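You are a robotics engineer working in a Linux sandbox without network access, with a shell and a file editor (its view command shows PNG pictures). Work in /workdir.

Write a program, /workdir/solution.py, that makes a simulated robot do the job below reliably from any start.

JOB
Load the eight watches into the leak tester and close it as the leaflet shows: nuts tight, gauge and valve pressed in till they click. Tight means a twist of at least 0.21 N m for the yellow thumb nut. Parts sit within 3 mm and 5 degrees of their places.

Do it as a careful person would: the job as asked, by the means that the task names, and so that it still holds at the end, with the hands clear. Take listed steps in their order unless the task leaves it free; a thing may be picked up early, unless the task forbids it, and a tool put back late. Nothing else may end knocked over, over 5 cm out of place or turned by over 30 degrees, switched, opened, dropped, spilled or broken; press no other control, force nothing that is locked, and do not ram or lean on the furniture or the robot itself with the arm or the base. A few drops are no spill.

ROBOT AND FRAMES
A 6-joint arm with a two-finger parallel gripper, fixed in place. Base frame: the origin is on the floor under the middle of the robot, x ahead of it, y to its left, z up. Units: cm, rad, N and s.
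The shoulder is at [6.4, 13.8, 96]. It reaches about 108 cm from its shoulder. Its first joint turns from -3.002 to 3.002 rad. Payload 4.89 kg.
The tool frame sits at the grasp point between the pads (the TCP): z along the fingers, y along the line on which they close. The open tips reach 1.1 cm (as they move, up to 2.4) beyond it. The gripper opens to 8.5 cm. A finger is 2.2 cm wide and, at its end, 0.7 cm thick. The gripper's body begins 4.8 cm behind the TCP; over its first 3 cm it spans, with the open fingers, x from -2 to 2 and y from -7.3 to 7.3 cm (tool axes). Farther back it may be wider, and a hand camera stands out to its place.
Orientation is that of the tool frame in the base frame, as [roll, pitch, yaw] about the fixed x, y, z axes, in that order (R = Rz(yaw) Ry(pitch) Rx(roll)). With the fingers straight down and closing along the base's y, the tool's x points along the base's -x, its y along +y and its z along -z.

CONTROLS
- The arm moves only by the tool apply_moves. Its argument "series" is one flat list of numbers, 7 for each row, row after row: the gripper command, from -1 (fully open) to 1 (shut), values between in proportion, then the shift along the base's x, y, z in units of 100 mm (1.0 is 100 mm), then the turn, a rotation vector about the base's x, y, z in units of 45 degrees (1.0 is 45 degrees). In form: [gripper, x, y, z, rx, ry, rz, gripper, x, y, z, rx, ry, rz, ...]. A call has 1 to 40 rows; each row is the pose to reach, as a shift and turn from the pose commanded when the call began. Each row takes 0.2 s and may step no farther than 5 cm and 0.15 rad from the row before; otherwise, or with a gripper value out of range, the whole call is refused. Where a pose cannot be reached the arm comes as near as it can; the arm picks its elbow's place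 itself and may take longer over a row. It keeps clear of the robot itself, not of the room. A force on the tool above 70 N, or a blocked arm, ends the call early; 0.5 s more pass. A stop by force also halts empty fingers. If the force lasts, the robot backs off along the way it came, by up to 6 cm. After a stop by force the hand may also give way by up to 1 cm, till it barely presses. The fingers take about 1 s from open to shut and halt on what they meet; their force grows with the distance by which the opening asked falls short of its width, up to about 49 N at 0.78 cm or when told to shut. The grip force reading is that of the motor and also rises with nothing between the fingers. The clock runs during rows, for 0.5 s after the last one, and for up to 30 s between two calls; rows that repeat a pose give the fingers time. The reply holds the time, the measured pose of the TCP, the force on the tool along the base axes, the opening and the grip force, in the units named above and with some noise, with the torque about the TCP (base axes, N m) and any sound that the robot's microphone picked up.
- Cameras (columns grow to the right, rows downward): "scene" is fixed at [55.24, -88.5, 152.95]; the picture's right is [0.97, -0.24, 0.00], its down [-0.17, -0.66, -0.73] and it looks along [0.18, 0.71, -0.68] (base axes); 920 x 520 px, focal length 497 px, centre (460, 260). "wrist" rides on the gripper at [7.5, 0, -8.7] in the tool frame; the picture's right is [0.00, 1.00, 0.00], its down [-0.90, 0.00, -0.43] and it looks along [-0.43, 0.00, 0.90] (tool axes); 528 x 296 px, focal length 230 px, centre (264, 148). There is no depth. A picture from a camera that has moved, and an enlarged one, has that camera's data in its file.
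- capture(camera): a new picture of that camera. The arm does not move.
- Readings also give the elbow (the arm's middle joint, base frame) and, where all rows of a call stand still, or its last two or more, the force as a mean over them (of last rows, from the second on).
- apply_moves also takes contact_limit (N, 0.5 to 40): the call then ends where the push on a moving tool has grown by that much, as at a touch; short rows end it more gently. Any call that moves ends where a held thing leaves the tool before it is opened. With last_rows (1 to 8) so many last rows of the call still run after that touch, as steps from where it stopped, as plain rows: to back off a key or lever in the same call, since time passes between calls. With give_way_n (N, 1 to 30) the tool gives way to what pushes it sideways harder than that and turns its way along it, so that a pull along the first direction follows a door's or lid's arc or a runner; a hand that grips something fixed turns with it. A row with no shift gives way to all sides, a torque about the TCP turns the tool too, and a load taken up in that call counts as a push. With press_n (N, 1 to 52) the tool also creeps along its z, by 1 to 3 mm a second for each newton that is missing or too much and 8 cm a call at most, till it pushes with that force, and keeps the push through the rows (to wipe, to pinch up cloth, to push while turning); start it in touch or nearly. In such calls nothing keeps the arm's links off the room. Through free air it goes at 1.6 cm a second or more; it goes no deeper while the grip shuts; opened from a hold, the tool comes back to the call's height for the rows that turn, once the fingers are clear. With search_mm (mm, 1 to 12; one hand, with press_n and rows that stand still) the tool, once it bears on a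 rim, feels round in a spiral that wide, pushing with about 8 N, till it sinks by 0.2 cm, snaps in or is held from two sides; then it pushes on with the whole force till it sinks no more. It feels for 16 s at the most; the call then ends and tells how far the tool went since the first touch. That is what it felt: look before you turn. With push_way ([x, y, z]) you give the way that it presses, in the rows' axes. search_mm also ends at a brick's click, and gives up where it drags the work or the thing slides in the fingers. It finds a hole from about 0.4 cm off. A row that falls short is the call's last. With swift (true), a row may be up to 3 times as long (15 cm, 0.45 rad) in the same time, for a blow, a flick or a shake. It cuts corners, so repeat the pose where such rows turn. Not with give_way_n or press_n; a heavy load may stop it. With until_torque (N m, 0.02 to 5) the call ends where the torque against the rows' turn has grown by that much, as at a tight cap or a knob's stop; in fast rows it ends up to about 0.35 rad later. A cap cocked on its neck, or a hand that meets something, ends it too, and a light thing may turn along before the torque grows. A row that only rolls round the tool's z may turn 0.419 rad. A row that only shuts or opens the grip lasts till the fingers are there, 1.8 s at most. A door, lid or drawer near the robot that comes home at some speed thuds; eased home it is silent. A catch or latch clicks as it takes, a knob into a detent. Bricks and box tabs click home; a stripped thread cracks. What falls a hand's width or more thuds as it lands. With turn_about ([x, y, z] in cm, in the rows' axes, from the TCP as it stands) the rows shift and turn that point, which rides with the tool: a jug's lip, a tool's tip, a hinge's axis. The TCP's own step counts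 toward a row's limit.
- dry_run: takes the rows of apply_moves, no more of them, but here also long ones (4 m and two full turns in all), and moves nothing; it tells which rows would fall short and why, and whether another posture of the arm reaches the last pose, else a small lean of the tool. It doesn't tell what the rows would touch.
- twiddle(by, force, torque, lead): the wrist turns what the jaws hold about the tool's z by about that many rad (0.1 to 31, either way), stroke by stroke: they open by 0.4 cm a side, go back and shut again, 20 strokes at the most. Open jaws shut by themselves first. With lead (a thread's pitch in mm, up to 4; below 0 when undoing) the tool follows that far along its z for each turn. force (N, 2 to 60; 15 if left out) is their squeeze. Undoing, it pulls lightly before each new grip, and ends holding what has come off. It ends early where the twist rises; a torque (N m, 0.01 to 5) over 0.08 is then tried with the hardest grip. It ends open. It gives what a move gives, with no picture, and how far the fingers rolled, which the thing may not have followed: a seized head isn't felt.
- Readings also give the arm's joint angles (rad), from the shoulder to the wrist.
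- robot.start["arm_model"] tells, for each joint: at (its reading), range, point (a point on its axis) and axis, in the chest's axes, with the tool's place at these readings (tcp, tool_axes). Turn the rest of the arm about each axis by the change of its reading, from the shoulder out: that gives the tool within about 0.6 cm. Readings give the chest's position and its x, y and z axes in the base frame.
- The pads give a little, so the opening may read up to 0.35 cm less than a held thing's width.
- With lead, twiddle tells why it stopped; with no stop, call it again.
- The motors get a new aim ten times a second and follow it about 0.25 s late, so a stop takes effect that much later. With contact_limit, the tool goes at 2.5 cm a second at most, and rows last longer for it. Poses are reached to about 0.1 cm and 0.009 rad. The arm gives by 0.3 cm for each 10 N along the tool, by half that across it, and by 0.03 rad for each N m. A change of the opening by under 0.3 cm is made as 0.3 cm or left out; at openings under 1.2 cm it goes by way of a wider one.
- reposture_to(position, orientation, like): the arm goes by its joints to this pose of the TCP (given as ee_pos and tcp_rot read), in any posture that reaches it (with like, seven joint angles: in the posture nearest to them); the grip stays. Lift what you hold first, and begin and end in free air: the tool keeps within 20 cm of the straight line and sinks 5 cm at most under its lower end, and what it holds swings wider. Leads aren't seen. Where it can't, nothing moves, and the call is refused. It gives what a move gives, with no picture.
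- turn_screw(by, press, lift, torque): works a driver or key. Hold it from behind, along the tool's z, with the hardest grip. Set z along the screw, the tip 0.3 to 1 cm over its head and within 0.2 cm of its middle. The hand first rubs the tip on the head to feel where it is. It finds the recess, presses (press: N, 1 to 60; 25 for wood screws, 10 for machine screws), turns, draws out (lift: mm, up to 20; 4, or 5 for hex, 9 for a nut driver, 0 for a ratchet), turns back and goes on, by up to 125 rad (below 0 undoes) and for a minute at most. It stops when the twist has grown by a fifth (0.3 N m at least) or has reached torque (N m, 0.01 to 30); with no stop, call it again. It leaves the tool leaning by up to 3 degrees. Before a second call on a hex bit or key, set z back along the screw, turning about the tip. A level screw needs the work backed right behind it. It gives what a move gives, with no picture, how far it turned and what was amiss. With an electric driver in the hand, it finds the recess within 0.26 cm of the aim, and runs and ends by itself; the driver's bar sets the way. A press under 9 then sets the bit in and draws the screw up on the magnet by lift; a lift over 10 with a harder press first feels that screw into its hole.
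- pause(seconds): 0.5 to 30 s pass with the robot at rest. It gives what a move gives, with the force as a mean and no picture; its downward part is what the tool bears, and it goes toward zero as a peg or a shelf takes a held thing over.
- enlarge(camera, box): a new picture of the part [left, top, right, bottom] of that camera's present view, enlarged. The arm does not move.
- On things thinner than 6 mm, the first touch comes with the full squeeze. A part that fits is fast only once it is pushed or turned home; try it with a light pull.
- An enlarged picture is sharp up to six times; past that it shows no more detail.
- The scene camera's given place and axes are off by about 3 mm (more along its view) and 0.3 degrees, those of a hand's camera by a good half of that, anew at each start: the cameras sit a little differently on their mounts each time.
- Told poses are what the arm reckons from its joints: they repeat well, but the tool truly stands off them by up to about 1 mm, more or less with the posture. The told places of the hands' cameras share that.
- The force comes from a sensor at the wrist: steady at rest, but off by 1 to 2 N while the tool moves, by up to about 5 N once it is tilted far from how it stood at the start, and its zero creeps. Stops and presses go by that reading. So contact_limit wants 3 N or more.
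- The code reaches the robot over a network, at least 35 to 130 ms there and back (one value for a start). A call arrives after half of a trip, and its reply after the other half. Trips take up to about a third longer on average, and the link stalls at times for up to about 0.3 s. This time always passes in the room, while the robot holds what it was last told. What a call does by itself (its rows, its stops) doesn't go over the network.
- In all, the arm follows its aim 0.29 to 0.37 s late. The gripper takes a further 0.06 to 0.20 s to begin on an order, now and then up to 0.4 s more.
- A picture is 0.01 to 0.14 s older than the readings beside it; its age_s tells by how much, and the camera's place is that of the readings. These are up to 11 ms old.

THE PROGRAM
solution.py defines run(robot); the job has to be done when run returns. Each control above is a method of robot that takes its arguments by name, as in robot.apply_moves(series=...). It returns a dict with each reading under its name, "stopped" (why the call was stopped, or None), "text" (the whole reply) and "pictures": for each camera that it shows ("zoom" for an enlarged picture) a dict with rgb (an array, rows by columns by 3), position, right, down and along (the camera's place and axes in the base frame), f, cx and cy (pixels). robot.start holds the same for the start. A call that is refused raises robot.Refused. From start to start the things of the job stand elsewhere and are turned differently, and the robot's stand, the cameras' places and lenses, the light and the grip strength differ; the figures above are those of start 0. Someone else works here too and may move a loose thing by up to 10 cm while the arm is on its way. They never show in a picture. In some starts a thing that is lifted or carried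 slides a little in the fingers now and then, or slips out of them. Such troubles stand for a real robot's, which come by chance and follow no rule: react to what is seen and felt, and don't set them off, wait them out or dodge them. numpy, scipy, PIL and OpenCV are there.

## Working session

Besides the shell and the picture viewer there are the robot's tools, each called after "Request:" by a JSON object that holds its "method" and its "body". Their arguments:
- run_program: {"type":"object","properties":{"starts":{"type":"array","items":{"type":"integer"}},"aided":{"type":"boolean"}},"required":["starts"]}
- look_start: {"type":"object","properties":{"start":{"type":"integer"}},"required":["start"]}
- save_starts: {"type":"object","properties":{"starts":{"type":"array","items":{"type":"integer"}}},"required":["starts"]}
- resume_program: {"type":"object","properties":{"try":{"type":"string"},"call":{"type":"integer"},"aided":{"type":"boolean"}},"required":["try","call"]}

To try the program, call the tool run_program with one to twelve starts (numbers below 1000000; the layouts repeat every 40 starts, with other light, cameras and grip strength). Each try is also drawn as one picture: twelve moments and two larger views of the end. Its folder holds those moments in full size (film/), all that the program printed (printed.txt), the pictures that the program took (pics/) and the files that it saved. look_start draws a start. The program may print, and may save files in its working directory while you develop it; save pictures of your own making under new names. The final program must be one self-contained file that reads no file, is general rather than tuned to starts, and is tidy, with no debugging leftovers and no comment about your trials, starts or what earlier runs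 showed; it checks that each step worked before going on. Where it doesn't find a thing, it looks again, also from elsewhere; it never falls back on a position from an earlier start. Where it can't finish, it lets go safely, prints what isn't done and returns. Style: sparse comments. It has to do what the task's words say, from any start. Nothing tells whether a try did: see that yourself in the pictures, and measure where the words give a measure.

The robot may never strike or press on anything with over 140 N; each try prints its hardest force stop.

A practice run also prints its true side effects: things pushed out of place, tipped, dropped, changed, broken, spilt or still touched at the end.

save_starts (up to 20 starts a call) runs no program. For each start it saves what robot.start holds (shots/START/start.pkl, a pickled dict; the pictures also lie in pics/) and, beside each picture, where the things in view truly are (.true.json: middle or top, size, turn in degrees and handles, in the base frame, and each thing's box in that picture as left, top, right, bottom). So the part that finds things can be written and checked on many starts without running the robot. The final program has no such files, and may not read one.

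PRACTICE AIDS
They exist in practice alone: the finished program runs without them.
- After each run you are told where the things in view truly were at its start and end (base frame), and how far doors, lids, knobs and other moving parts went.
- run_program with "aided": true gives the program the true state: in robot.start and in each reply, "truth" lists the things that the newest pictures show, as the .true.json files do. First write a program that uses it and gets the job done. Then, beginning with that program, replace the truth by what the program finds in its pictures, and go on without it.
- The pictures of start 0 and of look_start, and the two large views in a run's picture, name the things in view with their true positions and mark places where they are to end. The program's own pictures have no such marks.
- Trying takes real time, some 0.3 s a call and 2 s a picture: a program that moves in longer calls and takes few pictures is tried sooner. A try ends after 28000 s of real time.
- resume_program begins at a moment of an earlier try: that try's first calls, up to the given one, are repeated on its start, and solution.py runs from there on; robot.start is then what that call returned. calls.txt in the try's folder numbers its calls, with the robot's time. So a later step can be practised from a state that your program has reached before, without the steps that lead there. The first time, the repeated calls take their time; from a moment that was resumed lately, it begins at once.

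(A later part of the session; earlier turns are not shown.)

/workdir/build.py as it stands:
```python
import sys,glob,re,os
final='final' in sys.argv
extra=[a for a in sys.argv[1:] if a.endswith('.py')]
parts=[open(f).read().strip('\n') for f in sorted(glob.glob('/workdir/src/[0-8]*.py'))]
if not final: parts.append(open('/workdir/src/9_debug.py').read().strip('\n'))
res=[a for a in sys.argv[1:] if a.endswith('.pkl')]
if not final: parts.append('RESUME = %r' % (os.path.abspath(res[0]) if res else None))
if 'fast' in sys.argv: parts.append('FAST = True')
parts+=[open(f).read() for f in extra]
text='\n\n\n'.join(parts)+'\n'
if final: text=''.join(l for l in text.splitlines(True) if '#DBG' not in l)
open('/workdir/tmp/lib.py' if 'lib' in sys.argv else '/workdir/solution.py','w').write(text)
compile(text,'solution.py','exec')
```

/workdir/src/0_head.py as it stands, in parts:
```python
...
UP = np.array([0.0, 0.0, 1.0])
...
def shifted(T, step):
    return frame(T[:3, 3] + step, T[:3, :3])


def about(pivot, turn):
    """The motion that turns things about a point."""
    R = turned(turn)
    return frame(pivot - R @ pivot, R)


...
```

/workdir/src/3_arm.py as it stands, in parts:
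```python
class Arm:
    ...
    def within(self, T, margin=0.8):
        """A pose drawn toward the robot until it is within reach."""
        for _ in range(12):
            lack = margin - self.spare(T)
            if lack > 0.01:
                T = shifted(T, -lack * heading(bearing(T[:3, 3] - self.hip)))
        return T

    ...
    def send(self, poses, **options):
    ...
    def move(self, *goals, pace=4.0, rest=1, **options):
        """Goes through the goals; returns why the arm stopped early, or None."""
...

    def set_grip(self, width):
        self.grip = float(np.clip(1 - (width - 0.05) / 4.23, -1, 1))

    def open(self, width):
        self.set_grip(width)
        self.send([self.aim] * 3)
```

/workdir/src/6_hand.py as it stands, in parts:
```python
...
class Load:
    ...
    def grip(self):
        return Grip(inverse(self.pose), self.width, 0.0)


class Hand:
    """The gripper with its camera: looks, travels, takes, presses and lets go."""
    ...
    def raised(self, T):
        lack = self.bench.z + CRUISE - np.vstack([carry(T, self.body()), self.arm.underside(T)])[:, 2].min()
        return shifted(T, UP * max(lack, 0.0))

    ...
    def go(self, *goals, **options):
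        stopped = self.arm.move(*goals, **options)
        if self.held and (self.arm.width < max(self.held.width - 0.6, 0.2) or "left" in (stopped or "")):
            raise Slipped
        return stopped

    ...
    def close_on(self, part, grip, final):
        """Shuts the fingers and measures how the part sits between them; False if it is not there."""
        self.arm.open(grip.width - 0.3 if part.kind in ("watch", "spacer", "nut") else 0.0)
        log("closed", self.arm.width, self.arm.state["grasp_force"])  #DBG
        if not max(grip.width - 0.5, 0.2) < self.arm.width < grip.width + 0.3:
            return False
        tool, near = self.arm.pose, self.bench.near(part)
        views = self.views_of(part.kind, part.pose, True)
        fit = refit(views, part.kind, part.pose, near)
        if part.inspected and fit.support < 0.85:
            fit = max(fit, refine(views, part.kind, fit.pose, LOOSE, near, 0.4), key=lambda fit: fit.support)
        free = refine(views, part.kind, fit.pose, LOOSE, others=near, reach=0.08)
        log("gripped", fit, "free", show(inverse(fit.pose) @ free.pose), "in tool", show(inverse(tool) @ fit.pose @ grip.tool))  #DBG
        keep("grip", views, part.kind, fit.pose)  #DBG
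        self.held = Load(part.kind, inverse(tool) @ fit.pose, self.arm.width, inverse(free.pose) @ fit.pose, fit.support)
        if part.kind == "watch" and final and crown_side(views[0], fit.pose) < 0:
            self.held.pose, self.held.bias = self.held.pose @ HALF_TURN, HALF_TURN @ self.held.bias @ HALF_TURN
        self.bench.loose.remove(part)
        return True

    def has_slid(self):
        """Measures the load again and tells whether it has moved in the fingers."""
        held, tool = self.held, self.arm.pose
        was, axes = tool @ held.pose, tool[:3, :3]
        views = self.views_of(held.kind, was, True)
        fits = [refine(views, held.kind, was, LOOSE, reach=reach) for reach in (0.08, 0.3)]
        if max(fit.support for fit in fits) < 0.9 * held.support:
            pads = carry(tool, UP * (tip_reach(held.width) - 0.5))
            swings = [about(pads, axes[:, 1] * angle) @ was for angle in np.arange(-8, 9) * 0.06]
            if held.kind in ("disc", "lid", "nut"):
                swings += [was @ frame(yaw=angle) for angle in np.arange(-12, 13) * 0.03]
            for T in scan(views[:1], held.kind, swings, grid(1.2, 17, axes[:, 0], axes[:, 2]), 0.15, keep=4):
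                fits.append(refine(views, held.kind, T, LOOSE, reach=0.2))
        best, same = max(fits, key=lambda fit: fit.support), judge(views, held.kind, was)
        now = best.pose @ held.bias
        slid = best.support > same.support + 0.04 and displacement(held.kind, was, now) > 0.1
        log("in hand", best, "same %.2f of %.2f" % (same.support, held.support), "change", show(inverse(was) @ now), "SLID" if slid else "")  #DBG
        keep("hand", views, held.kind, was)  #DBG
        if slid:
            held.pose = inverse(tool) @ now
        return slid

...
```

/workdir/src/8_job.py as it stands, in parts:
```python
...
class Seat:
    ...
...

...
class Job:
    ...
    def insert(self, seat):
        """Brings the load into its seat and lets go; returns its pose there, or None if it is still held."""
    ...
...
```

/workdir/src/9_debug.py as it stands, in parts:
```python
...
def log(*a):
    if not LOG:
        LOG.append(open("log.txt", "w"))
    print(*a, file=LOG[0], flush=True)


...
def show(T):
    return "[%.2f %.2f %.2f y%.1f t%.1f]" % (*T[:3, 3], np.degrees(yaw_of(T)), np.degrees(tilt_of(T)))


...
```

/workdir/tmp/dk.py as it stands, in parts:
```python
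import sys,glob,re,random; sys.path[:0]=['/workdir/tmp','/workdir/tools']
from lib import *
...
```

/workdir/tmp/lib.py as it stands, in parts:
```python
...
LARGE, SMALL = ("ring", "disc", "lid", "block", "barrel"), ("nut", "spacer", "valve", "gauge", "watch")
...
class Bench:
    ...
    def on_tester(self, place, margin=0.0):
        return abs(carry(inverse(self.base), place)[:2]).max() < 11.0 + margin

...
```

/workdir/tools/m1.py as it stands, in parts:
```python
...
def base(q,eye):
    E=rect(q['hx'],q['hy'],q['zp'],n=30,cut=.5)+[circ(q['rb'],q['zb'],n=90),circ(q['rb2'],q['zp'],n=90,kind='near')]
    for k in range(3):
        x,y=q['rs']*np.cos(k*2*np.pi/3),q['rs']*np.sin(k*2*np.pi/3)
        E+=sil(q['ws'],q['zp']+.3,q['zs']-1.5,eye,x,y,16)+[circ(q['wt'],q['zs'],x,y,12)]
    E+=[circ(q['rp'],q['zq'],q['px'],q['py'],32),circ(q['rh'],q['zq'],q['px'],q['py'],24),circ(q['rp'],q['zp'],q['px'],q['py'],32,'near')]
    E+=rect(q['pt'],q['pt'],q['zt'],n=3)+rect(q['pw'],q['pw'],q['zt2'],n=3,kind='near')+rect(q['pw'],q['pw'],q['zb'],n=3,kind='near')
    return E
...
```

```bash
                        self.inspect(kind, bench.landings(kind, view.eye, place), turn)
                if spot is last and kind in LARGE and len(bench.sure_of(kind)) == known:
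                    self.inspect_from_above(kind, last, turn)
            if len(bench.sure_of(kind)) > known:
                return True
        return False
EOF
cat > src/8_job.py <<'EOF'
LID_SEAT, THREAD_START, NUT_SEAT = 8.6, 10.66, 9.9
PITCH, TIGHT = 1.25, 0.32
# The height at which a part has arrived when it touches, if not nearly none.
ARRIVED = {"ring": 1.25, "valve": 0.8, "gauge": 0.6, "lid": 0.17, "watch": 0.32}


class Seat:
    """A kind of part, the poses in which it may end, and the height at which it meets its guide."""

    def __init__(self, kind, goals, entry):
        self.kind, self.goals, self.entry = kind, goals, entry

    def vacant(self, bench):
        taken = [T[:3, 3] for kind, T in bench.fitted if kind == self.kind]
        return [goal for goal in self.goals if all(np.linalg.norm(goal[:3, 3] - p) > 1.5 for p in taken)]

    def goal_of(self, T):
        """The goal in which a part with a pose sits, or None."""
        shape, nut = SHAPES[self.kind], self.kind == "nut"
        for goal in self.goals:
            off = inverse(goal) @ T
            square = shape.period is None or nut or abs(wrap(yaw_of(off), shape.period)) < 0.1
            level = tilt_of(off) < min(0.25 / shape.radius + 0.01, 0.1)
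            if square and level and np.linalg.norm(off[:2, 3]) < 0.3 and (-1.1 if nut else -0.4) < off[2, 3] < 0.3:
                return goal
        return None


class Job:
    def __init__(self, robot):
        self.robot, self.hand = robot, Hand(robot)
        self.arm, self.scout = self.hand.arm, Scout(self.hand)
        self.bench, self.planner, self.done = None, None, []

    def begin(self):
        if self.bench: return  #DBG
        self.scout.find_tester()
        self.bench, self.planner = self.scout.bench, Planner(self.arm, self.scout.bench)
        self.scout.survey()

    def choose(self, kind, goals):
        """The next pick toward a goal: straight in, by way of a free spot, or to make room."""
        bench, planner = self.bench, self.planner
        while True:
            parts = bench.all_of(kind)
            fallen = [part for part in parts if bench.on_tester(part.middle, 1.0) and part.inspected]
            plans = [plan for plan in (planner.direct(part, goals) for part in fallen or parts) if plan]
            if plans:
                return min(plans, key=lambda plan: plan.cost - 2 * plan.part.rank)
            moves = [(part, goals) for part in fallen or parts]
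            moves += [(other, None) for part in fallen or parts for other in bench.neighbours(part)]
            plan = next(filter(None, (planner.indirect(*move) for move in moves)), None)
            if plan:
                return plan
            if any(part.barred for part in parts):
                for part in parts:
                    part.barred = []
            elif bench.lacking(kind) <= 0 or not self.scout.search(kind):
                raise Trouble("no %s could be found or reached" % kind)

    def reach_for(self, plan):
        """Brings the open fingers just over a part and measures it; False if things are not as planned."""
        hand, arm, bench, part, grip = self.hand, self.arm, self.bench, plan.part, plan.grip
        planned = part.pose
        hand.travel(arm.within(hand.raised(above(planned @ grip.tool, 3.5))))
        arm.open(grip.width + 2 * plan.gap)
        view = hand.look()
        keep("wide", [view], part.kind, part.pose)  #DBG
        bench.add_mat(view)
        bench.update(view)
        if part in bench.loose and (part.rank < 1.0 or part.kind in LYING) and not part.inspected:
            if not bench.examine(part, [hand.look(part.middle, SHAPES[part.kind].radius + 2.5)], True):
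                return self.doubt(part)
        if part not in bench.loose or displacement(part.kind, planned, part.pose) > 1.0:
            log("not as planned", part, part in bench.loose)  #DBG
            return False
        points, pick = bench.obstacles(part.middle, bench.things(part)), part.pose @ grip.tool
        if room(pick, grip.width, plan.gap, points, bench.z - 0.1) < 0.1 or hand.go(above(pick, 3.5), contact_limit=6.0):
            log("BARRED on the way")  #DBG
            part.barred.append(grip)
            return False
        if not bench.examine(part, hand.views_of(part.kind, part.pose)):
            return self.doubt(part)
        return displacement(part.kind, planned, part.pose) < 1.5

    def doubt(self, part):
        """Looks afresh for a part that is not as the map had it."""
        log("DOUBT", part)  #DBG
        self.hand.withdraw()
        self.scout.look_at(part.middle, 36, bearing(part.middle - self.arm.hip))
        if self.bench.lacking(part.kind) > 0 and not overlapping(part.kind, part.middle, self.bench.sure):
            self.scout.inspect(part.kind, [part.middle], hints=[part.pose])
        return False

    def take(self, plan):
        """Picks a part up; returns False if that did not work."""
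        hand, arm, bench, part, grip = self.hand, self.arm, self.bench, plan.part, plan.grip
        if not self.reach_for(plan):
            return False
        pick = part.pose @ grip.tool
        hand.go(above(pick, 3.0), rest=0)
        blocked = hand.go(pick, pace=0.5, contact_limit=5.0)
        if blocked and arm.pose[2, 3] < pick[2, 3] + 0.25:
            blocked = hand.go(above(arm.aim, 0.12))
        if blocked or not hand.close_on(part, grip, plan.final):
            log("BARRED", blocked, arm.pose[2, 3] - pick[2, 3], arm.width)  #DBG
            arm.open(grip.width + 2 * plan.gap)
            hand.go(above(pick, 3.0))
            part.barred.append(grip)
            return False
        if part.kind == "ring" and not bench.fixed and part.pose[2, 3] > bench.z + 0.6 and not bench.on_tester(part.middle, 6.0):
            bench.fixed.append(("stand", frame([*part.pose[:2, 3], bench.z])))
        return True

    def lay_down(self, goal=None):
        """Sets the load on a free spot of the mat; returns its pose there."""
        hand, bench, kind = self.hand, self.bench, self.hand.held.kind
        for _ in range(5):
            if goal is None:
                poses = (self.planner.free_poses(Fit(*hand.load[0]), hand.held.grip, tilt) for tilt in RESTS.get(kind, (0.0,)))
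                goal = next(chain.from_iterable(poses), None)
            if goal is None:
                break
            hand.travel(self.arm.within(hand.raised(hand.holding_at(goal))))
            bench.update(hand.look(), hand.load)
            hand.has_slid()
            part = Fit(kind, goal, rank=1.2)
            if self.planner.clear_for(part, hand.held.grip):
                hand.travel(hand.holding_at(goal, 2.5))
                if hand.lower(goal, 2.0, 4.0) < 0.7:
                    hand.let_go(0.5)
                    hand.withdraw()
                    bench.last_seen[kind] = part.middle
                    if tilt_of(goal) < 0.1:
                        bench.loose.append(part)
                    return goal
                bench.fixed.append(("block", frame([*goal[:2, 3], bench.z])))
            goal = None
        raise Trouble("there was no room to set the %s down" % kind)

    def fill(self, seat):
        """Fits parts till a seat is full, starting afresh whenever something goes amiss."""
        hand, bench, lost, failures = self.hand, self.bench, None, 0
        while seat.vacant(bench):
            failures += 1
            if failures > 16:
                raise Trouble("the %s could not be fitted" % seat.kind)
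            try:
                if hand.held:
                    self.lay_down()
                if lost:
                    self.scout.search(lost)
                    lost = None
                if self.accept_fallen(seat):
                    continue
                plan = self.choose(seat.kind, seat.vacant(bench))
                log("\nplan", plan.part, "final" if plan.final else "RELAY", "tool", show(plan.part.pose @ plan.grip.tool), "cost %.2f" % plan.cost, plan.gap, "goal", show(plan.goal))  #DBG
                if not self.take(plan):
                    continue
                if not plan.final:
                    lost = plan.part.kind if tilt_of(self.lay_down(plan.goal)) > 0.1 else None
                    continue
                goal = self.insert(seat)
                if goal is not None:
                    count = len(bench.fitted)
                    lost = None if self.confirm(seat, goal) else seat.kind
                    failures *= len(bench.fitted) == count
            except Slipped:
                lost, T = hand.load[0]
                log("SLIPPED", lost, show(T), self.arm.state["time"], extra(self.arm.state))  #DBG
                hand.held, bench.last_seen[lost] = None, SHAPES[lost].middle(T)
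                self.arm.open(hand.arm.width + 2.0)
            except Setback as setback:
                log("SETBACK", setback)  #DBG

    def accept_fallen(self, seat):
        """Leaves a part that needs no more than to lie in its seat where it has fallen into it."""
        for part in self.bench.all_of(seat.kind) if seat.kind in LARGE + ("spacer",) else []:
            goal = seat.goal_of(part.pose)
            if goal is not None:
                self.bench.loose.remove(part)
                self.confirm(seat, goal)
                return True
        return False

    def insert(self, seat):
        """Brings the load into its seat and lets go; returns its pose there, or None if it is still held."""
        hand, kind = self.hand, seat.kind
        for attempt in range(5):
            goal = self.planner.best_goal(kind, hand.held.grip, seat.vacant(self.bench), self.bench.things())[1]
            if goal is None:
                return None
            aimed = self.planner.leaned(goal, hand.held.grip)
            hand.travel(hand.holding_at(aimed, seat.entry + 0.8))
            if hand.has_slid():
                continue
            arrived = ARRIVED.get(kind, 0.25)
            left = hand.lower(aimed, seat.entry + 0.4)
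            if left > arrived and (attempt or kind == "lid"):
                hand.press(10.0, search_mm=3.0)
                left = hand.height_over(aimed)
                log("FELT", left, show(inverse(aimed) @ hand.load[0][1]))  #DBG
            if left <= arrived and self.fasten(kind, aimed):
                if hand.held:
                    hand.let_go()
                hand.withdraw()
                return goal
            log("STUCK", kind, left)  #DBG
            hand.go(hand.holding_at(aimed, seat.entry + 0.8), pace=1.0)
        return None

    def fasten(self, kind, goal):
        """What a part needs once it touches its seat."""
        hand = self.hand
        if kind == "barrel":
            for _ in range(5):
                if apart(hand.load[0][1], goal) > 0.045:
                    hand.lower(goal, 0.4)
        if kind == "nut":
            hand.held = None
            self.turn_nut(33.0, 0.06)
        if kind in ("valve", "gauge"):
            return any("snap" in hand.press(force, 15) for force in (30.0, 52.0, 52.0))
        return True

    def turn_nut(self, angle, torque):
        """Screws the nut between the fingers down; tells whether the torque was reached."""
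        if FAST: self.arm.open(3.9); return True  #DBG
        reached = False
        while angle > 0.5 and not reached:
            state = self.robot.twiddle(by=min(angle, 17.0), force=15.0, torque=torque, lead=PITCH)
            log("twiddle", state["ee_pos"], state["fingers rolled"], state["stopped"], extra(state))  #DBG
            self.arm.state = state
            self.arm.aim = self.arm.pose
            reached = "twist" in (state["stopped"] or "")
            angle -= max(abs(state["fingers rolled"]), 3.0)
            if state["stopped"]:
                break
        self.arm.open(3.9)
        return reached

    def bed_ring(self, ring, goal):
        """Presses the ring down on the side where it hangs on the boss."""
        hand, points = self.hand, self.bench.obstacles(goal[:3, 3], self.bench.things())
        for aside, turn in product((0.0, 0.25, -0.25, 0.5, -0.5), (PI / 2, -PI / 2)):
            a = bearing(-ring[:3, 2]) + aside
            T = pinch(goal[:3, 3] + heading(a) * 8.1 + UP * 0.3, a + turn, 0.0, 0.0)
            if self.arm.reaches(T, 1.0) and room(T, 0.0, 0.0, points, self.bench.z) > 0.12:
                self.arm.open(0.0)
                hand.travel(shifted(T, UP * 2.5))
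                hand.go(T, pace=0.4, contact_limit=10.0, rest=0)
                hand.withdraw()
                self.arm.open(4.0)
                return

    def confirm(self, seat, goal):
        """Checks in pictures that a part sits in its place, else maps it as loose; False if it is not to be seen."""
        hand, bench, kind = self.hand, self.bench, seat.kind
        seated = shifted(goal, UP * (NUT_SEAT + 0.1 - THREAD_START)) if kind == "nut" else goal
        if FAST: seated = goal  #DBG
        views = hand.views_of(kind, seated)
        fit = placed(views, kind, seated, bench.tester)
        log("placed", fit, show(inverse(seated) @ fit.pose))  #DBG
        keep("placed", views, kind, seated)  #DBG
        if kind == "ring" and seat.goal_of(fit.pose) is None and apart(fit.pose, goal) < 0.4:
            self.bed_ring(fit.pose, goal)
        if fit.merit < 0.5 or seat.goal_of(fit.pose) is None:
            bench.last_seen[kind] = SHAPES[kind].middle(seated)
            fit = self.scout.measure(kind, [bench.last_seen[kind]], hints=[seated, fit.pose])
            if fit is None:
                return False
            if seat.goal_of(fit.pose) is None:
                bench.enter(fit)
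                return True
        if kind == "disc":
            seated = goal @ frame(yaw=wrap(yaw_of(fit.pose) - yaw_of(goal), PI / 2))
            seated = settle(views, kind, seated, bench.tester, 0.1).pose
        bench.fitted.append((kind, shifted(seated, UP * (fit.pose[2, 3] - seated[2, 3])) if kind == "nut" else seated))
        self.scout.record()
        return True

    def around(self, z, count, spot=(0, 0)):
        """The poses at a spot of the tester, turned in equal steps."""
        return [self.bench.base @ frame((spot[0], spot[1], z), yaw=k * 2 * PI / count) for k in range(count)]

    def fit_part(self, kind, z, top, count=24, spot=(0, 0)):
        self.fill(Seat(kind, self.around(z, count, spot), top - z))

    def load_watches(self):
        disc = [T for kind, T in self.bench.fitted if kind == "disc"][-1]
        self.fill(Seat("watch", [disc @ frame(heading(a) * POCKET + UP * DISC_PLATE, yaw=a) for a in np.arange(4) * PI / 2], 0.5))

    def fit_nuts(self):
        """Runs all nuts down before any is tightened, so that the lid stays level."""
        for stud in STUDS:
            self.fit_part("nut", THREAD_START, STUD_TOP, 14, stud)
        for _ in range(2):
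            for k in range(-3, 0):
                self.tighten(k)

    def tighten(self, index):
        """Turns a fitted nut till the twist is reached, and sees that it then bears on the lid."""
        hand, bench, grip = self.hand, self.bench, grips("nut", np.eye(4), True)[0]
        for _ in range(3):
            nut = bench.fitted[index][1]
            goals = [nut @ frame(yaw=a) for a in np.arange(14) * PI / 7]
            goal = self.planner.best_goal("nut", grip, goals, [("base", bench.base)])[1]
            if goal is None:
                break
            pick = self.planner.leaned(goal, grip) @ grip.tool
            self.arm.open(4.2)
            hand.travel(shifted(pick, UP * 2.8))
            if FAST: return  #DBG
            hand.go(pick, pace=0.5, contact_limit=5.0)
            tight = self.turn_nut(34.0, TIGHT)
            hand.withdraw()
            seated = shifted(nut, UP * (bench.z + NUT_SEAT - nut[2, 3]))
            fit = placed(hand.views_of("nut", seated), "nut", seated, bench.tester[:-3])
            log("tightened", tight, fit, show(inverse(seated) @ fit.pose))  #DBG
            bench.fitted[index] = "nut", shifted(nut, UP * (fit.pose[2, 3] - nut[2, 3]))
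            if tight and fit.merit > 0.5 and fit.pose[2, 3] < seated[2, 3] + 0.3:
                return
        raise Trouble("a nut did not get tight")

    def steps(self):
        return [("ring", lambda: self.fit_part("ring", PLATE_TOP, BOSS_TOP + 0.2)),
                ("lower disc", lambda: self.fit_part("disc", BOSS_TOP, POST_TOP, 4)),
                ("lower watches", self.load_watches),
                ("lower spacer", lambda: self.fit_part("spacer", 4.4, POST_TOP)),
                ("upper disc", lambda: self.fit_part("disc", 5.6, POST_TOP, 4)),
                ("upper watches", self.load_watches),
                ("upper spacer", lambda: self.fit_part("spacer", 7.2, POST_TOP)),
                ("barrel", lambda: self.fit_part("barrel", 2.1, STUD_TOP)),
                ("lid", lambda: self.fit_part("lid", LID_SEAT, STUD_TOP - 0.4, 3)),
                ("nuts", self.fit_nuts),
                ("valve", lambda: self.fit_part("valve", PORT[2] - 1.0, PORT[2], 24, PORT)),
                ("gauge", lambda: self.fit_part("gauge", LID_SEAT + 2.5, LID_SEAT + 3.5))]

    def finish(self):
        """Sets down whatever is still held and takes the hand clear."""
        if self.bench:
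            if self.hand.held:
                with suppress(Trouble):
                    self.lay_down()
            if self.hand.held:
                self.hand.let_go()
            self.hand.withdraw()


def run(robot):
    robot = Counted(robot)  #DBG
    job = Job(robot)
    job = resumed(robot) or job  #DBG
    try:
        job.begin()
        for name, step in job.steps()[len(job.done):]:
            checkpoint(job, name)  #DBG
            step()
            job.done.append(name)
    except (Trouble, robot.Refused) as trouble:
        print("Stopped: %s. Not done: %s." % (trouble, ", ".join(name for name, _ in job.steps() if name not in job.done)))
    with suppress(Trouble, robot.Refused):
        job.finish()
EOF
python3 - <<'EOF'
def edit(p, pairs):
    s=open(p).read()
    for a,b in pairs:
        assert s.count(a)==1,(p,a,s.count(a))
        s=s.replace(a,b)
    open(p,'w').write(s)
edit('src/0_head.py',[('from itertools import islice, product','from contextlib import suppress\nfrom itertools import chain, islice, product')])
edit('src/4_bench.py',[('''    def obstacles(self, near''','''    def sure_of(self, kind):
        return [fit for fit in self.sure if fit.kind == kind]

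    def lacking(self, kind):
        return self.wanted(kind) - len(self.sure_of(kind))

    def obstacles(self, near''')])
edit('src/7_scout.py',[('''            if len(bench.sure_of(kind)) < bench.wanted(kind):''','''            if bench.lacking(kind) > 0:''')])
edit('src/9_debug.py',[
('''tool=v.tool, width=2 * v.hand[0, 0, 1])''','''tool=v.tool, width=2 * v.hand[0, 0, 1], level=v.level)'''),
('''View(p, tool=p["tool"], width=p["width"])''','''View(p, tool=p["tool"], width=p["width"], level=p.get("level", 70.0))'''),
('''class Counted:''','''def truth_near(robot, kind, point):
    word = {"ring": "sealing ring", "lid": "pressure lid"}.get(kind, kind)
    near = [t for t in getattr(robot, "seen", []) if word in t["name"] and "centre" in t]
    near.sort(key=lambda t: np.linalg.norm(np.array(t["centre"]) - point))
    return "TRUTH " + str([(t["centre"], t.get("yaw"), t.get("tilt")) for t in near[:1]])


class Counted:'''),
('''        self.Refused = robot.Refused
''','''        self.Refused, self.seen = robot.Refused, []
'''),
('''                self.truth = r["truth"]''','''                self.seen = r["truth"]'''),
('''gain=hand.gain, aim''','''gain=hand.gain, level=hand.level, aim'''),
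('''    hand.bench = job.bench = Bench(''','''    hand.level = state.get("level", 70.0)
    job.scout.bench = hand.bench = job.bench = Bench('''),
('''    job.planner = Planner(job.arm, job.bench)
''','''    job.planner = Planner(job.arm, job.bench)
    if "ee_pos" in now:
        job.scout.record()
'''),
])
EOF
sed -i 's#glob.glob(./workdir/src/\[0-8\]\*.py.)#&#' build.py; python3 build.py lib && python3 -m pyflakes tmp/lib.py 2>/dev/null | head; cat tmp/stop.py; python3 -c "
import json; d=json.load(open('shots/0/pics/000_scene.true.json')); print(type(d)); t=d if isinstance(d,list) else d.get('things'); print([x['name'] for x in t]); print(t[0])"
```

```text
_steps = Job.steps
Job.steps = lambda self: _steps(self)[:6]
<class 'dict'>
['red sealing ring', 'clear pressure barrel', 'blue pressure lid', 'carousel disc', 'orange spacer', 'sealed grey watch', 'sealed grey watch', 'sealed grey watch', 'sealed grey watch', 'carousel disc', 'orange spacer', 'sealed grey watch', 'sealed grey watch', 'sealed grey watch', 'sealed grey watch', 'yellow thumb nut']
{'name': 'red sealing ring', 'centre': [96.0, 37.1, 75.5], 'size': [15.5, 15.5, 0.5], 'yaw': -9.0, 'tilt': 0, 'foot_top_z': [75.3, 75.8], 'box': [463, 134, 515, 163]}
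```

```bash
cd /workdir && grep -h "^closed" runs/016*/log.txt | sort | uniq -c | sort -k3 -n | awk '{printf "%s/%s ", $3,$4}' | cut -c1-900; echo; grep -h -B2 "^SLIPPED" runs/016*/log.txt runs/015_start1[09]/log.txt runs/015_start5/log.txt | cut -c1-230
```

```text
0.81/48.6 0.92/46.8 0.93/44.8 0.95/39.9 0.97/48.9 2.24/17.1 2.24/17.4 2.33/17.0 2.36/17.9 2.39/21.4 2.39/48.7 2.39/48.8 2.39/49.0 2.4/45.9 2.4/46.6 2.4/44.8 2.41/40.0 2.41/40.1 3.27/17.2 3.28/17.2 3.28/18.4 3.29/17.4 3.87/16.4 3.87/16.7 3.87/16.8 3.87/16.3 3.87/17.0 3.87/17.4 3.88/16.0 3.88/16.4 3.88/16.5 3.88/16.6 3.88/16.7 3.88/17.3 3.88/17.4 3.88/17.8 3.88/18.1 3.88/18.7 3.88/16.3 3.88/17.9 3.88/17.5 3.89/16.3 3.89/17.0 3.89/17.3 3.89/17.4 3.89/17.5 3.89/17.6 3.89/17.7 3.89/17.8 3.89/17.9 3.89/18.0 3.89/18.2 3.89/18.3 3.89/18.6 3.89/17.2 3.89/18.4 3.89/18.1 

crown 2.0 side 1
  move 25 {} [ 82.06 -13.55  80.93] [69.74, -36.45, 81.39] [-0.1, -0.7, -0.1] 3.56 stopped in row 5: the held thing left the tool; the commanded pose is  
SLIPPED watch [69.77 -36.42 78.96 y-121.6 t0.3] 228.3 
--
crown 1.6 side 1
  move 29 {} [ 79.85 -13.47  80.91] [64.79, -40.17, 81.46] [0.1, -0.2, 0.2] 3.56 stopped in row 5: the held thing left the tool; the commanded pose is  
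SLIPPED watch [64.82 -40.24 78.94 y-87.6 t0.4] 137.5 
--
crown 2.2 side 1
  move 29 {} [ 75.97 -22.19  81.01] [71.03, -49.34, 81.44] [-0.2, -1.3, -0.6] 3.57 stopped in row 6: the held thing left the tool; the commanded pose is  
SLIPPED watch [71.08 -49.43 78.93 y-67.8 t0.3] 176.2 
--
crown 31.2 side -1
  move 24 {} [ 81.   -22.41  83.77] [73.33, -40.63, 81.53] [0.7, 0.3, -1.3] 3.33 stopped in row 6: the held thing left the tool; the commanded pose is  
SLIPPED watch [73.35 -40.61 79.05 y-115.0 t0.2] 513.7 
--
gripped ring[86.42 33.69 75.39 y0.0 t0.1] s0.89 c1.00 n107 free [-0.00 -0.00 0.00 y0.0 t0.0] in tool [0.04 0.05 0.08 y-0.2 t0.2]
  move 21 {} [77.92 -1.55 80.41] [83.22, 32.38, 89.94] [0.4, 0.3, -0.2] 0.0 stopped in row 7: the held thing left the tool; the commanded pose is  heard: thud
SLIPPED ring [84.42 25.26 87.32 y-5.2 t0.3] 73.9 heard: thud
--
gripped ring[89.12 -17.24 75.30 y0.2 t0.3] s0.89 c0.98 n104 free [-0.00 -0.01 -0.01 y0.0 t0.1] in tool [0.03 0.03 0.10 y0.1 t0.4]
  move 21 {} [ 59.94 -40.45  80.4 ] [90.52, -10.67, 89.71] [1.0, -0.4, -1.5] 0.0 stopped in row 5: the held thing left the tool; the commanded pose is  
SLIPPED ring [88.57 -17.66 87.13 y-0.3 t0.3] 70.3 
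--
gripped nut[81.74 -54.66 73.97 y28.2 t0.0] s0.97 c1.00 n98 free [-0.00 0.00 0.00 y0.0 t0.0] in tool [-0.02 -0.04 -0.02 y0.2 t0.1]
  move 9 {} [ 73.91 -51.85  89.88] [73.9, -51.89, 89.97] [-0.7, -0.4, -0.2] 0.0 stopped in row 8: the held thing left the tool; the commanded pose is  heard: thud
SLIPPED nut [73.99 -52.04 87.34 y28.2 t0.1] 642.2 heard: thud
```

```bash
cd /workdir && cat > tools/ed.py <<'EOF'
def edit(p, pairs):
    p='/workdir/src/'+p; s=open(p).read()
    for a,b in pairs:
        assert s.count(a)==1,(p,a,s.count(a))
        s=s.replace(a,b)
    open(p,'w').write(s)
EOF
python3 - <<'EOF'
import sys; sys.path.insert(0,'/workdir/tools')
from ed import edit
edit('3_arm.py',[('''    def set_grip(self, width):
        self.grip = float(np.clip(1 - (width - 0.05) / 4.23, -1, 1))

    def open(self, width):
        self.set_grip(width)
        self.send([self.aim] * 3)''','''    def open(self, width):
        self.grip = float(np.clip(1 - (width - 0.05) / 4.23, -1, 1))
        self.send([self.aim] * 3)

    @property
    def empty(self):
        """Whether the fingers have come as far as they were told to."""
        asked = 4.23 * (1 - self.grip) + 0.05
        return self.width < 0.2 or (self.width < asked + 0.06 and self.state["grasp_force"] < 10)''')])
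edit('6_hand.py',[
('''(self.arm.width < max(self.held.width - 0.6, 0.2) or "left" in (stopped or ""))''','''(self.arm.empty or "left the tool" in (stopped or ""))'''),
('''        if not max(grip.width - 0.5, 0.2) < self.arm.width < grip.width + 0.3:''','''        if self.arm.empty or not grip.width - 0.5 < self.arm.width < grip.width + 0.3:'''),
('''for angle in np.arange(-8, 9) * 0.06]''','''for angle in 0.5 * np.sinh(np.arange(-15, 16) * 0.12)]'''),
])
edit('8_job.py',[('''                self.arm.open(hand.arm.width + 2.0)
''',''),
('''log("SLIPPED", lost, show(T), self.arm.state["time"],''','''log("SLIPPED", lost, show(T), self.arm.state["time"], self.arm.width, self.arm.state["grasp_force"],'''),
('''        hand, bench, lost, failures = self.hand, self.bench, None, 0
        while seat.vacant(bench):
            failures += 1
            if failures > 16:
''','''        hand, bench, lost, tries = self.hand, self.bench, None, Counter()
        while seat.vacant(bench):
            tries[len(bench.fitted)] += 1
            if tries[len(bench.fitted)] > 16:
'''),
('''                if goal is not None:
                    count = len(bench.fitted)
                    lost = None if self.confirm(seat, goal) else seat.kind
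                    failures *= len(bench.fitted) == count
''','''                if goal is not None and not self.confirm(seat, goal):
                    lost = seat.kind
'''),
])
edit('0_head.py',[('from contextlib','from collections import Counter\nfrom contextlib')])
EOF
cat > tmp/drop.py <<'EOF'
import random
RNG = random.Random()
_go = Hand.go
DROPS = Counter()


def test_go(self, *goals, **options):
    """Practice only: lets go on purpose on the way to the tester, to exercise the recovery."""
    if self.held and len(goals) > 6 and self.bench.on_tester(goals[-1][:3, 3], 3.0):
        kind = self.held.kind
        key = kind, len(self.bench.fitted)
        if not DROPS:
            RNG.seed(SEED + int(abs(self.bench.base[:2, 3]).sum()))
            DROPS[None] = 1
        DROPS[key] += 1
        if DROPS[key] == 1 and RNG.random() < CHANCE.get(kind, 0):
            over = [k for k, T in enumerate(goals) if self.bench.on_tester((T @ self.held.pose)[:3, 3], 0.0)]
            k = RNG.choice(over) if over and RNG.random() < OVER else RNG.randrange(1, len(goals))
            _go(self, *goals[:k + 1], **options)
            if kind in SMALL and RNG.random() < TUMBLE:
                T = self.arm.aim
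                S = about(T[:3, 3], T[:3, 1] * RNG.choice((-1, 1)) * RNG.uniform(0.3, 0.7)) @ T
                self.arm.move(self.arm.within(self.raised(S) if not self.bench.on_tester(T[:3, 3], 10) else self.raised(shifted(S, UP * 2))))
            self.arm.grip = max(-1.0, self.arm.grip - 0.45)
            self.arm.move(*goals[k + 1:k + 3] if self.arm.aim is goals[k] else [self.arm.aim], rest=4, pace=2.5)
            log("TESTDROP", kind)
            raise Slipped
    return _go(self, *goals, **options)


Hand.go = test_go
EOF
cat > tmp/cfg.py <<'EOF'
SEED, OVER, TUMBLE = 1, 0.6, 0.5
CHANCE = {"watch": 1.0}
_steps = Job.steps
Job.steps = lambda self: _steps(self)[:3]
EOF
python3 build.py fast tmp/drop.py tmp/cfg.py
```

```text
(no output)
```

Request:
{"method": "run_program", "body": {"starts": [0,8], "aided": true}}

```text
start 0: the program ran to its end; ended at 451 s after 236 calls; force stops 0; side effects: none; picture: runs/017_start0/film.png
truly, at the start (base frame, cm): red sealing ring middle [96.0, 37.1, 75.5], turned -9.0 degrees; clear pressure barrel middle [94.7, 15.5, 77.5], turned 153.0 degrees; blue pressure lid middle [91.9, -37.6, 75.7], turned 172.0 degrees; carousel disc middle [73.4, 44.2, 74.8], turned -125.0 degrees; orange spacer middle [73.2, 15.7, 74.6], turned 2.0 degrees; sealed grey watch middle [84.3, -19.6, 74.5], turned 155.0 degrees; sealed grey watch middle [67.6, -18.9, 74.5], turned -157.0 degrees; sealed grey watch middle [66.9, -36.7, 74.5], turned -93.0 degrees; sealed grey watch middle [75.1, -26.3, 74.5], turned -25.0 degrees; carousel disc middle [72.8, 25.7, 74.8], turned 83.0 degrees; orange spacer middle [65.4, 14.0, 74.6], turned 60.0 degrees; sealed grey watch middle [75.5, -17.9, 74.5], turned -101.0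 degrees; sealed grey watch middle [68.4, -46.1, 74.5], turned 172.0 degrees; sealed grey watch middle [68.1, -52.6, 74.5], turned 162.0 degrees; sealed grey watch middle [76.5, -40.8, 74.5], turned -72.0 degrees; yellow thumb nut middle [86.5, -58.1, 74.9], turned 74.0 degrees
truly, at the end (base frame, cm): red sealing ring middle [86.0, -3.6, 75.8], turned 36.0 degrees; clear pressure barrel middle [94.7, 15.5, 77.5], turned 153.0 degrees; blue pressure lid middle [91.9, -37.6, 75.7], turned 172.0 degrees; carousel disc middle [73.4, 44.2, 74.8], turned -125.0 degrees; orange spacer middle [73.2, 15.7, 74.6], turned 2.0 degrees; sealed grey watch middle [84.3, -19.6, 74.5], turned 155.0 degrees; sealed grey watch middle [82.1, -3.5, 77.8], turned -179.0 degrees; sealed grey watch middle [86.0, 0.5, 77.8], turned 90.0 degrees; sealed grey watch middle [79.8, -23.0, 74.5], turned -56.0 degrees; carousel disc middle [86.0, -3.5, 77.6], turned 90.0 degrees; orange spacer middle [65.4, 14.0, 74.6], turned 60.0 degrees; sealed grey watch middle [86.0, -7.4, 77.8], turned -90.0 degrees; sealed grey watch middle [68.4, -46.1, 74.5], turned 172.0 degrees; sealed grey watch middle [68.1, -52.6, 74.5], turned 162.0 degrees; sealed grey watch middle [89.9, -3.5, 77.8], turned 0.0 degrees; yellow thumb nut middle [86.5, -58.1, 74.9], turned 74.0 degrees

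start 8: the program ran to its end; ended at 1132 s after 621 calls; force stops 0; side effects: none; picture: runs/017_start8/film.png
truly, at the start (base frame, cm): red sealing ring middle [89.5, 31.3, 75.5], turned -6.0 degrees; clear pressure barrel middle [89.4, 7.1, 77.5], turned 55.0 degrees; blue pressure lid middle [86.6, -40.9, 75.7], turned 69.0 degrees; carousel disc middle [68.5, 32.5, 74.8], turned -100.0 degrees; orange spacer middle [62.8, -9.9, 74.6], turned 170.0 degrees; sealed grey watch middle [62.0, -35.0, 74.5], turned -67.0 degrees; sealed grey watch middle [65.8, -43.3, 74.5], turned -27.0 degrees; sealed grey watch middle [59.6, -43.6, 74.5], turned -171.0 degrees; sealed grey watch middle [61.1, -51.6, 74.5], turned -87.0 degrees; carousel disc middle [66.3, 11.3, 74.8], turned -58.0 degrees; orange spacer middle [63.7, -5.2, 74.6], turned 66.0 degrees; sealed grey watch middle [69.2, -34.3, 74.5], turned -93.0 degrees; sealed grey watch middle [66.8, -55.3, 74.5], turned -11.0 degrees; sealed grey watch middle [86.9, -60.1, 74.5], turned 37.0 degrees; sealed grey watch middle [69.3, -49.3, 74.5], turned -97.0 degrees; yellow thumb nut middle [61.2, -57.6, 74.9], turned 6.0 degrees
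truly, at the end (base frame, cm): red sealing ring middle [81.1, -13.5, 75.8], turned -36.0 degrees; clear pressure barrel middle [89.4, 7.1, 77.5], turned 55.0 degrees; blue pressure lid middle [86.6, -40.9, 75.7], turned 69.0 degrees; carousel disc middle [81.1, -13.5, 77.6], turned -90.0 degrees; orange spacer middle [62.8, -9.9, 74.6], turned 170.0 degrees; sealed grey watch middle [62.0, -35.0, 74.5], turned -67.0 degrees; sealed grey watch middle [74.0, -31.9, 74.5], turned -180.0 degrees; sealed grey watch middle [81.0, -9.6, 77.8], turned 90.0 degrees; sealed grey watch middle [61.1, -51.6, 74.5], turned -87.0 degrees; orange spacer middle [63.7, -5.2, 74.6], turned 66.0 degrees; sealed grey watch middle [77.2, -13.6, 77.9], turned 39.0 degrees; sealed grey watch middle [81.1, -17.4, 77.8], turned -90.0 degrees; sealed grey watch middle [86.9, -60.1, 74.5], turned 37.0 degrees; sealed grey watch middle [85.0, -13.4, 77.8], turned 0.0 degrees; yellow thumb nut middle [61.2, -57.6, 74.9], turned 6.0 degrees; yellow thumb nut middle [68.7, -68.2, 74.9], turned 10.0 degrees
Stopped: the watch could not be fitted. Not done: lower watches.
```

```bash
cd /workdir; cat > tools/lg.sh <<'EOF'
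#!/bin/bash
# tools/lg.sh run [pattern]: the notable lines of a log
grep -v "^  move" $1/log.txt | grep -E "${2:-^plan|^SL|TESTDROP|STUCK|FELT|SETB|SEARCH|not as|INSPECT|changes|DOUBT|BARRED|UNSEATED|^placed|=====|tightened}" | sed -E 's/ c1.00//; s/ tool \[[^]]*t([0-9.]+)\]/ hand\1/; s/ goal \[[^]]*t([0-9.]+)\]/ to\1/' | cut -c1-170
EOF
chmod +x tools/lg.sh; tools/lg.sh runs/017_start0 | tail -n +6; echo; tools/lg.sh runs/017_start8 | tail -n +7
```

```text
placed disc[86.02 -3.55 76.86 y89.9 t0.1] s0.92 n235 [0.03 -0.02 0.02 y0.0 t0.1]
===== lower watches call 71 time 121.6 cpu 10
plan watch[76.54 -40.93 74.04 y107.9 t0.0] s0.90 n100 final hand180.0 cost 0.48 0.8 to0.1
TESTDROP watch
SLIPPED watch [89.89 -3.54 83.55 y0.1 t0.3] 145.8 5.47 0.2 
SEARCH watch
changes [[89.7, -3.6, 77.0], [86.9, -12.6, 77.0], [91.4, -12.3, 77.0]]
INSPECT [89.6 -3.6 78.1] 2 watch[89.47 -3.30 77.49 y21.0 t5.0] s0.88 c0.94 n289 TRUTH [([89.5, -3.2, 78.0], 21.0, 5)]
plan watch[89.47 -3.30 77.49 y21.0 t5.0] s0.88 c0.94 n289 final hand175.0 cost 1.98 0.8 to0.1
placed watch[89.86 -3.62 77.32 y0.1 t2.0] s0.97 n100 [-0.06 -0.06 0.06 y0.2 t2.1]
plan watch[75.17 -26.39 74.03 y154.5 t0.1] s0.87 n100 final hand179.9 cost 0.59 0.8 to0.1
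TESTDROP watch
SLIPPED watch [78.07 -19.33 88.09 y-46.6 t25.8] 226.3 5.47 0.0 heard: thud
SEARCH watch
changes []
INSPECT [ 79.7 -23.   74.9] 1 watch[79.79 -23.05 75.13 y123.6 t178.5] s0.82 n144 TRUTH [([79.8, -23.0, 74.5], -56.0, 180)]
plan watch[75.53 -17.96 74.02 y78.6 t0.1] s0.83 n100 final hand179.9 cost 0.64 0.8 to0.1
placed watch[86.04 -7.44 77.27 y-90.3 t0.2] s0.96 c0.82 n100 [-0.01 0.02 0.02 y-0.2 t0.3]
plan watch[67.09 -36.78 74.03 y87.9 t0.0] s0.76 n100 final hand180.0 cost 0.62 0.8 to0.1
TESTDROP watch
SLIPPED watch [86.05 0.31 83.54 y90.1 t0.2] 313.6 5.47 0.1 
SEARCH watch
changes [[86.1, 0.4, 77.0]]
INSPECT [86.1  0.3 78.2] 1 watch[85.96 0.36 77.28 y88.6 t0.6] s0.85 c0.99 n300 TRUTH [([86.0, 0.4, 77.8], 89.0, 0)]
plan watch[85.96 0.36 77.28 y88.6 t0.6] s0.85 c0.99 n300 final hand179.4 cost 2.30 0.8 to0.1
placed watch[85.95 0.37 77.26 y89.5 t0.7] s0.95 c0.89 n100 [0.03 0.07 0.01 y-0.4 t0.8]
plan watch[67.50 -18.99 74.04 y23.2 t0.0] s0.75 c0.85 n100 final hand180.0 cost 0.83 0.8 to0.1
TESTDROP watch
SLIPPED watch [82.12 -3.51 78.59 y-179.9 t0.1] 393.9 5.47 0.0 
SEARCH watch
changes [[82.2, -3.7, 77.0]]
INSPECT [82.3 -3.7 78.2] 1 watch[82.18 -3.55 77.25 y-0.1 t0.4] s0.89 n300 TRUTH [([82.2, -3.5, 77.8], -180.0, 0)]
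plan watch[82.18 -3.55 77.25 y-0.1 t0.4] s0.89 n300 final hand179.6 cost 2.79 0.8 to0.1
placed watch[82.11 -3.52 77.31 y-179.6 t2.2] s0.97 n100 [0.01 -0.03 0.07 y0.5 t2.3]

===== lower watches call 71 time 126.5 cpu 10
plan watch[69.12 -34.17 73.97 y86.5 t0.0] s0.79 n100 final hand180.0 cost 0.58 0.8 to0.1
TESTDROP watch
SLIPPED watch [79.33 -20.91 86.63 y-32.9 t0.4] 147.9 5.48 0.2 
SEARCH watch
changes [[80.9, -13.9, 77.0], [72.5, -26.0, 77.0]]
INSPECT [ 80.9 -13.8  79.1] 3 watch[79.24 -13.05 83.23 y81.6 t139.2] s0.36 c0.93 n144 TRUTH [([77.8, -14.4, 78.0], 43.0, 173)]
INSPECT [ 72.  -26.8  74.8] 2 watch[73.51 -24.60 76.84 y-74.7 t97.4] s0.28 c0.65 n184 TRUTH [([62.0, -35.0, 74.5], -67.0, 0)]
plan watch[69.25 -49.27 73.97 y82.7 t0.1] s0.70 n100 final hand179.9 cost 0.49 0.8 to0.1
placed watch[85.02 -13.39 77.08 y0.2 t1.7] s0.97 n100 [0.08 0.11 -0.11 y0.1 t1.7]
plan watch[59.46 -43.58 73.96 y8.8 t0.0] s0.87 c0.86 n100 final hand180.0 cost 0.62 0.8 to0.1
TESTDROP watch
SLIPPED watch [78.76 -11.49 88.22 y99.9 t35.7] 301.0 5.48 0.0 
SEARCH watch
changes [[77.2, -7.3, 77.0]]
INSPECT [77.2 -7.2 76.8] 6 watch[77.64 -7.74 77.11 y26.2 t42.6] s0.78 c0.86 n274 TRUTH [([77.5, -7.5, 77.5], -154.0, 42)]
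plan watch[77.64 -7.74 77.11 y26.2 t42.6] s0.78 c0.86 n274 RELAY hand128.8 cost 1.31 0.8 to0.0
plan watch[76.00 4.00 73.97 y56.2 t0.0] s0.00 c0.00 n0 final hand180.0 cost 0.66 0.8 to0.1
placed watch[81.02 -9.61 77.18 y90.2 t0.3] s0.96 c0.89 n100 [0.01 0.02 -0.01 y0.0 t0.3]
plan watch[66.84 -55.28 73.96 y169.7 t0.1] s0.69 n100 final hand179.9 cost 0.64 0.8 to0.1
TESTDROP watch
SLIPPED watch [79.82 -22.07 88.93 y-82.5 t25.4] 449.8 5.48 0.1 
SEARCH watch
changes []
INSPECT [ 73.6 -31.1  74.9] 1 watch[73.61 -31.11 74.02 y136.7 t0.4] s0.86 c0.98 n300 TRUTH [([73.7, -31.1, 74.5], 137.0, 0)]
plan watch[73.61 -31.11 73.97 y136.7 t0.0] s0.86 c0.98 n300 final hand180.0 cost 0.62 0.8 to0.1
placed watch[81.03 -17.31 77.13 y-90.5 t2.3] s0.84 c0.78 n100 [-0.11 -0.02 -0.05 y-0.6 t2.4]
plan watch[65.85 -43.05 73.96 y152.8 t0.0] s0.67 n100 final hand180.0 cost 0.66 0.8 to0.1
TESTDROP watch
SLIPPED watch [75.25 -20.52 89.24 y-139.1 t39.3] 548.1 5.48 0.1 heard: thud
SEARCH watch
changes []
plan watch[79.54 -31.36 73.97 y25.8 t0.1] s0.78 n100 final hand179.9 cost 0.74 0.8 to0.1
STUCK watch 1.2719754205245266
plan watch[74.00 -32.00 73.97 y-179.4 t0.0] s0.00 c0.00 n0 final hand180.0 cost 0.67 0.8 to0.1
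STUCK watch 1.2601554523137253
plan watch[74.00 -32.00 73.97 y-179.7 t0.0] s0.00 c0.00 n0 final hand180.0 cost 0.67 0.8 to0.1
STUCK watch 1.3038949294731452
plan watch[74.00 -32.00 73.97 y-179.6 t0.0] s0.00 c0.00 n0 final hand180.0 cost 0.67 0.8 to0.1
STUCK watch 1.263994230757575
plan watch[74.00 -32.00 73.97 y-179.8 t0.0] s0.00 c0.00 n0 final hand180.0 cost 0.67 0.8 to0.1
STUCK watch 1.3001451345534747
plan watch[74.00 -32.00 73.97 y-180.0 t0.0] s0.00 c0.00 n0 final hand180.0 cost 0.67 0.8 to0.1
STUCK watch 1.2652025611786257
plan watch[74.00 -32.00 73.97 y-179.6 t0.0] s0.00 c0.00 n0 final hand180.0 cost 0.67 0.8 to0.1
STUCK watch 1.2299078812406492
plan watch[74.00 -32.00 73.97 y-179.9 t0.0] s0.00 c0.00 n0 final hand180.0 cost 0.67 0.8 to0.1
STUCK watch 1.2745552675665834
plan watch[74.00 -32.00 73.97 y179.5 t0.0] s0.00 c0.00 n0 final hand180.0 cost 0.67 0.8 to0.1
STUCK watch 1.1998977028696771
plan watch[74.00 -32.00 73.97 y-179.7 t0.0] s0.00 c0.00 n0 final hand180.0 cost 0.67 0.8 to0.1
STUCK watch 1.2742584509191914
plan watch[74.00 -32.00 73.97 y179.7 t0.0] s0.00 c0.00 n0 final hand180.0 cost 0.67 0.8 to0.1
STUCK watch 1.3087351251897275
plan watch[74.00 -32.00 73.97 y-179.7 t0.0] s0.00 c0.00 n0 final hand180.0 cost 0.67 0.8 to0.1
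STUCK watch 1.2120224483933129
plan watch[74.00 -32.00 73.97 y-179.9 t0.0] s0.00 c0.00 n0 final hand180.0 cost 0.67 0.8 to0.1
STUCK watch 1.2085740067548159
plan watch[74.00 -32.00 73.97 y179.8 t0.0] s0.00 c0.00 n0 final hand180.0 cost 0.67 0.8 to0.1
STUCK watch 1.1487230435323994
plan watch[74.00 -32.00 73.97 y-179.9 t0.0] s0.00 c0.00 n0 final hand180.0 cost 0.67 0.8 to0.1
STUCK watch 1.2191717057417577
```

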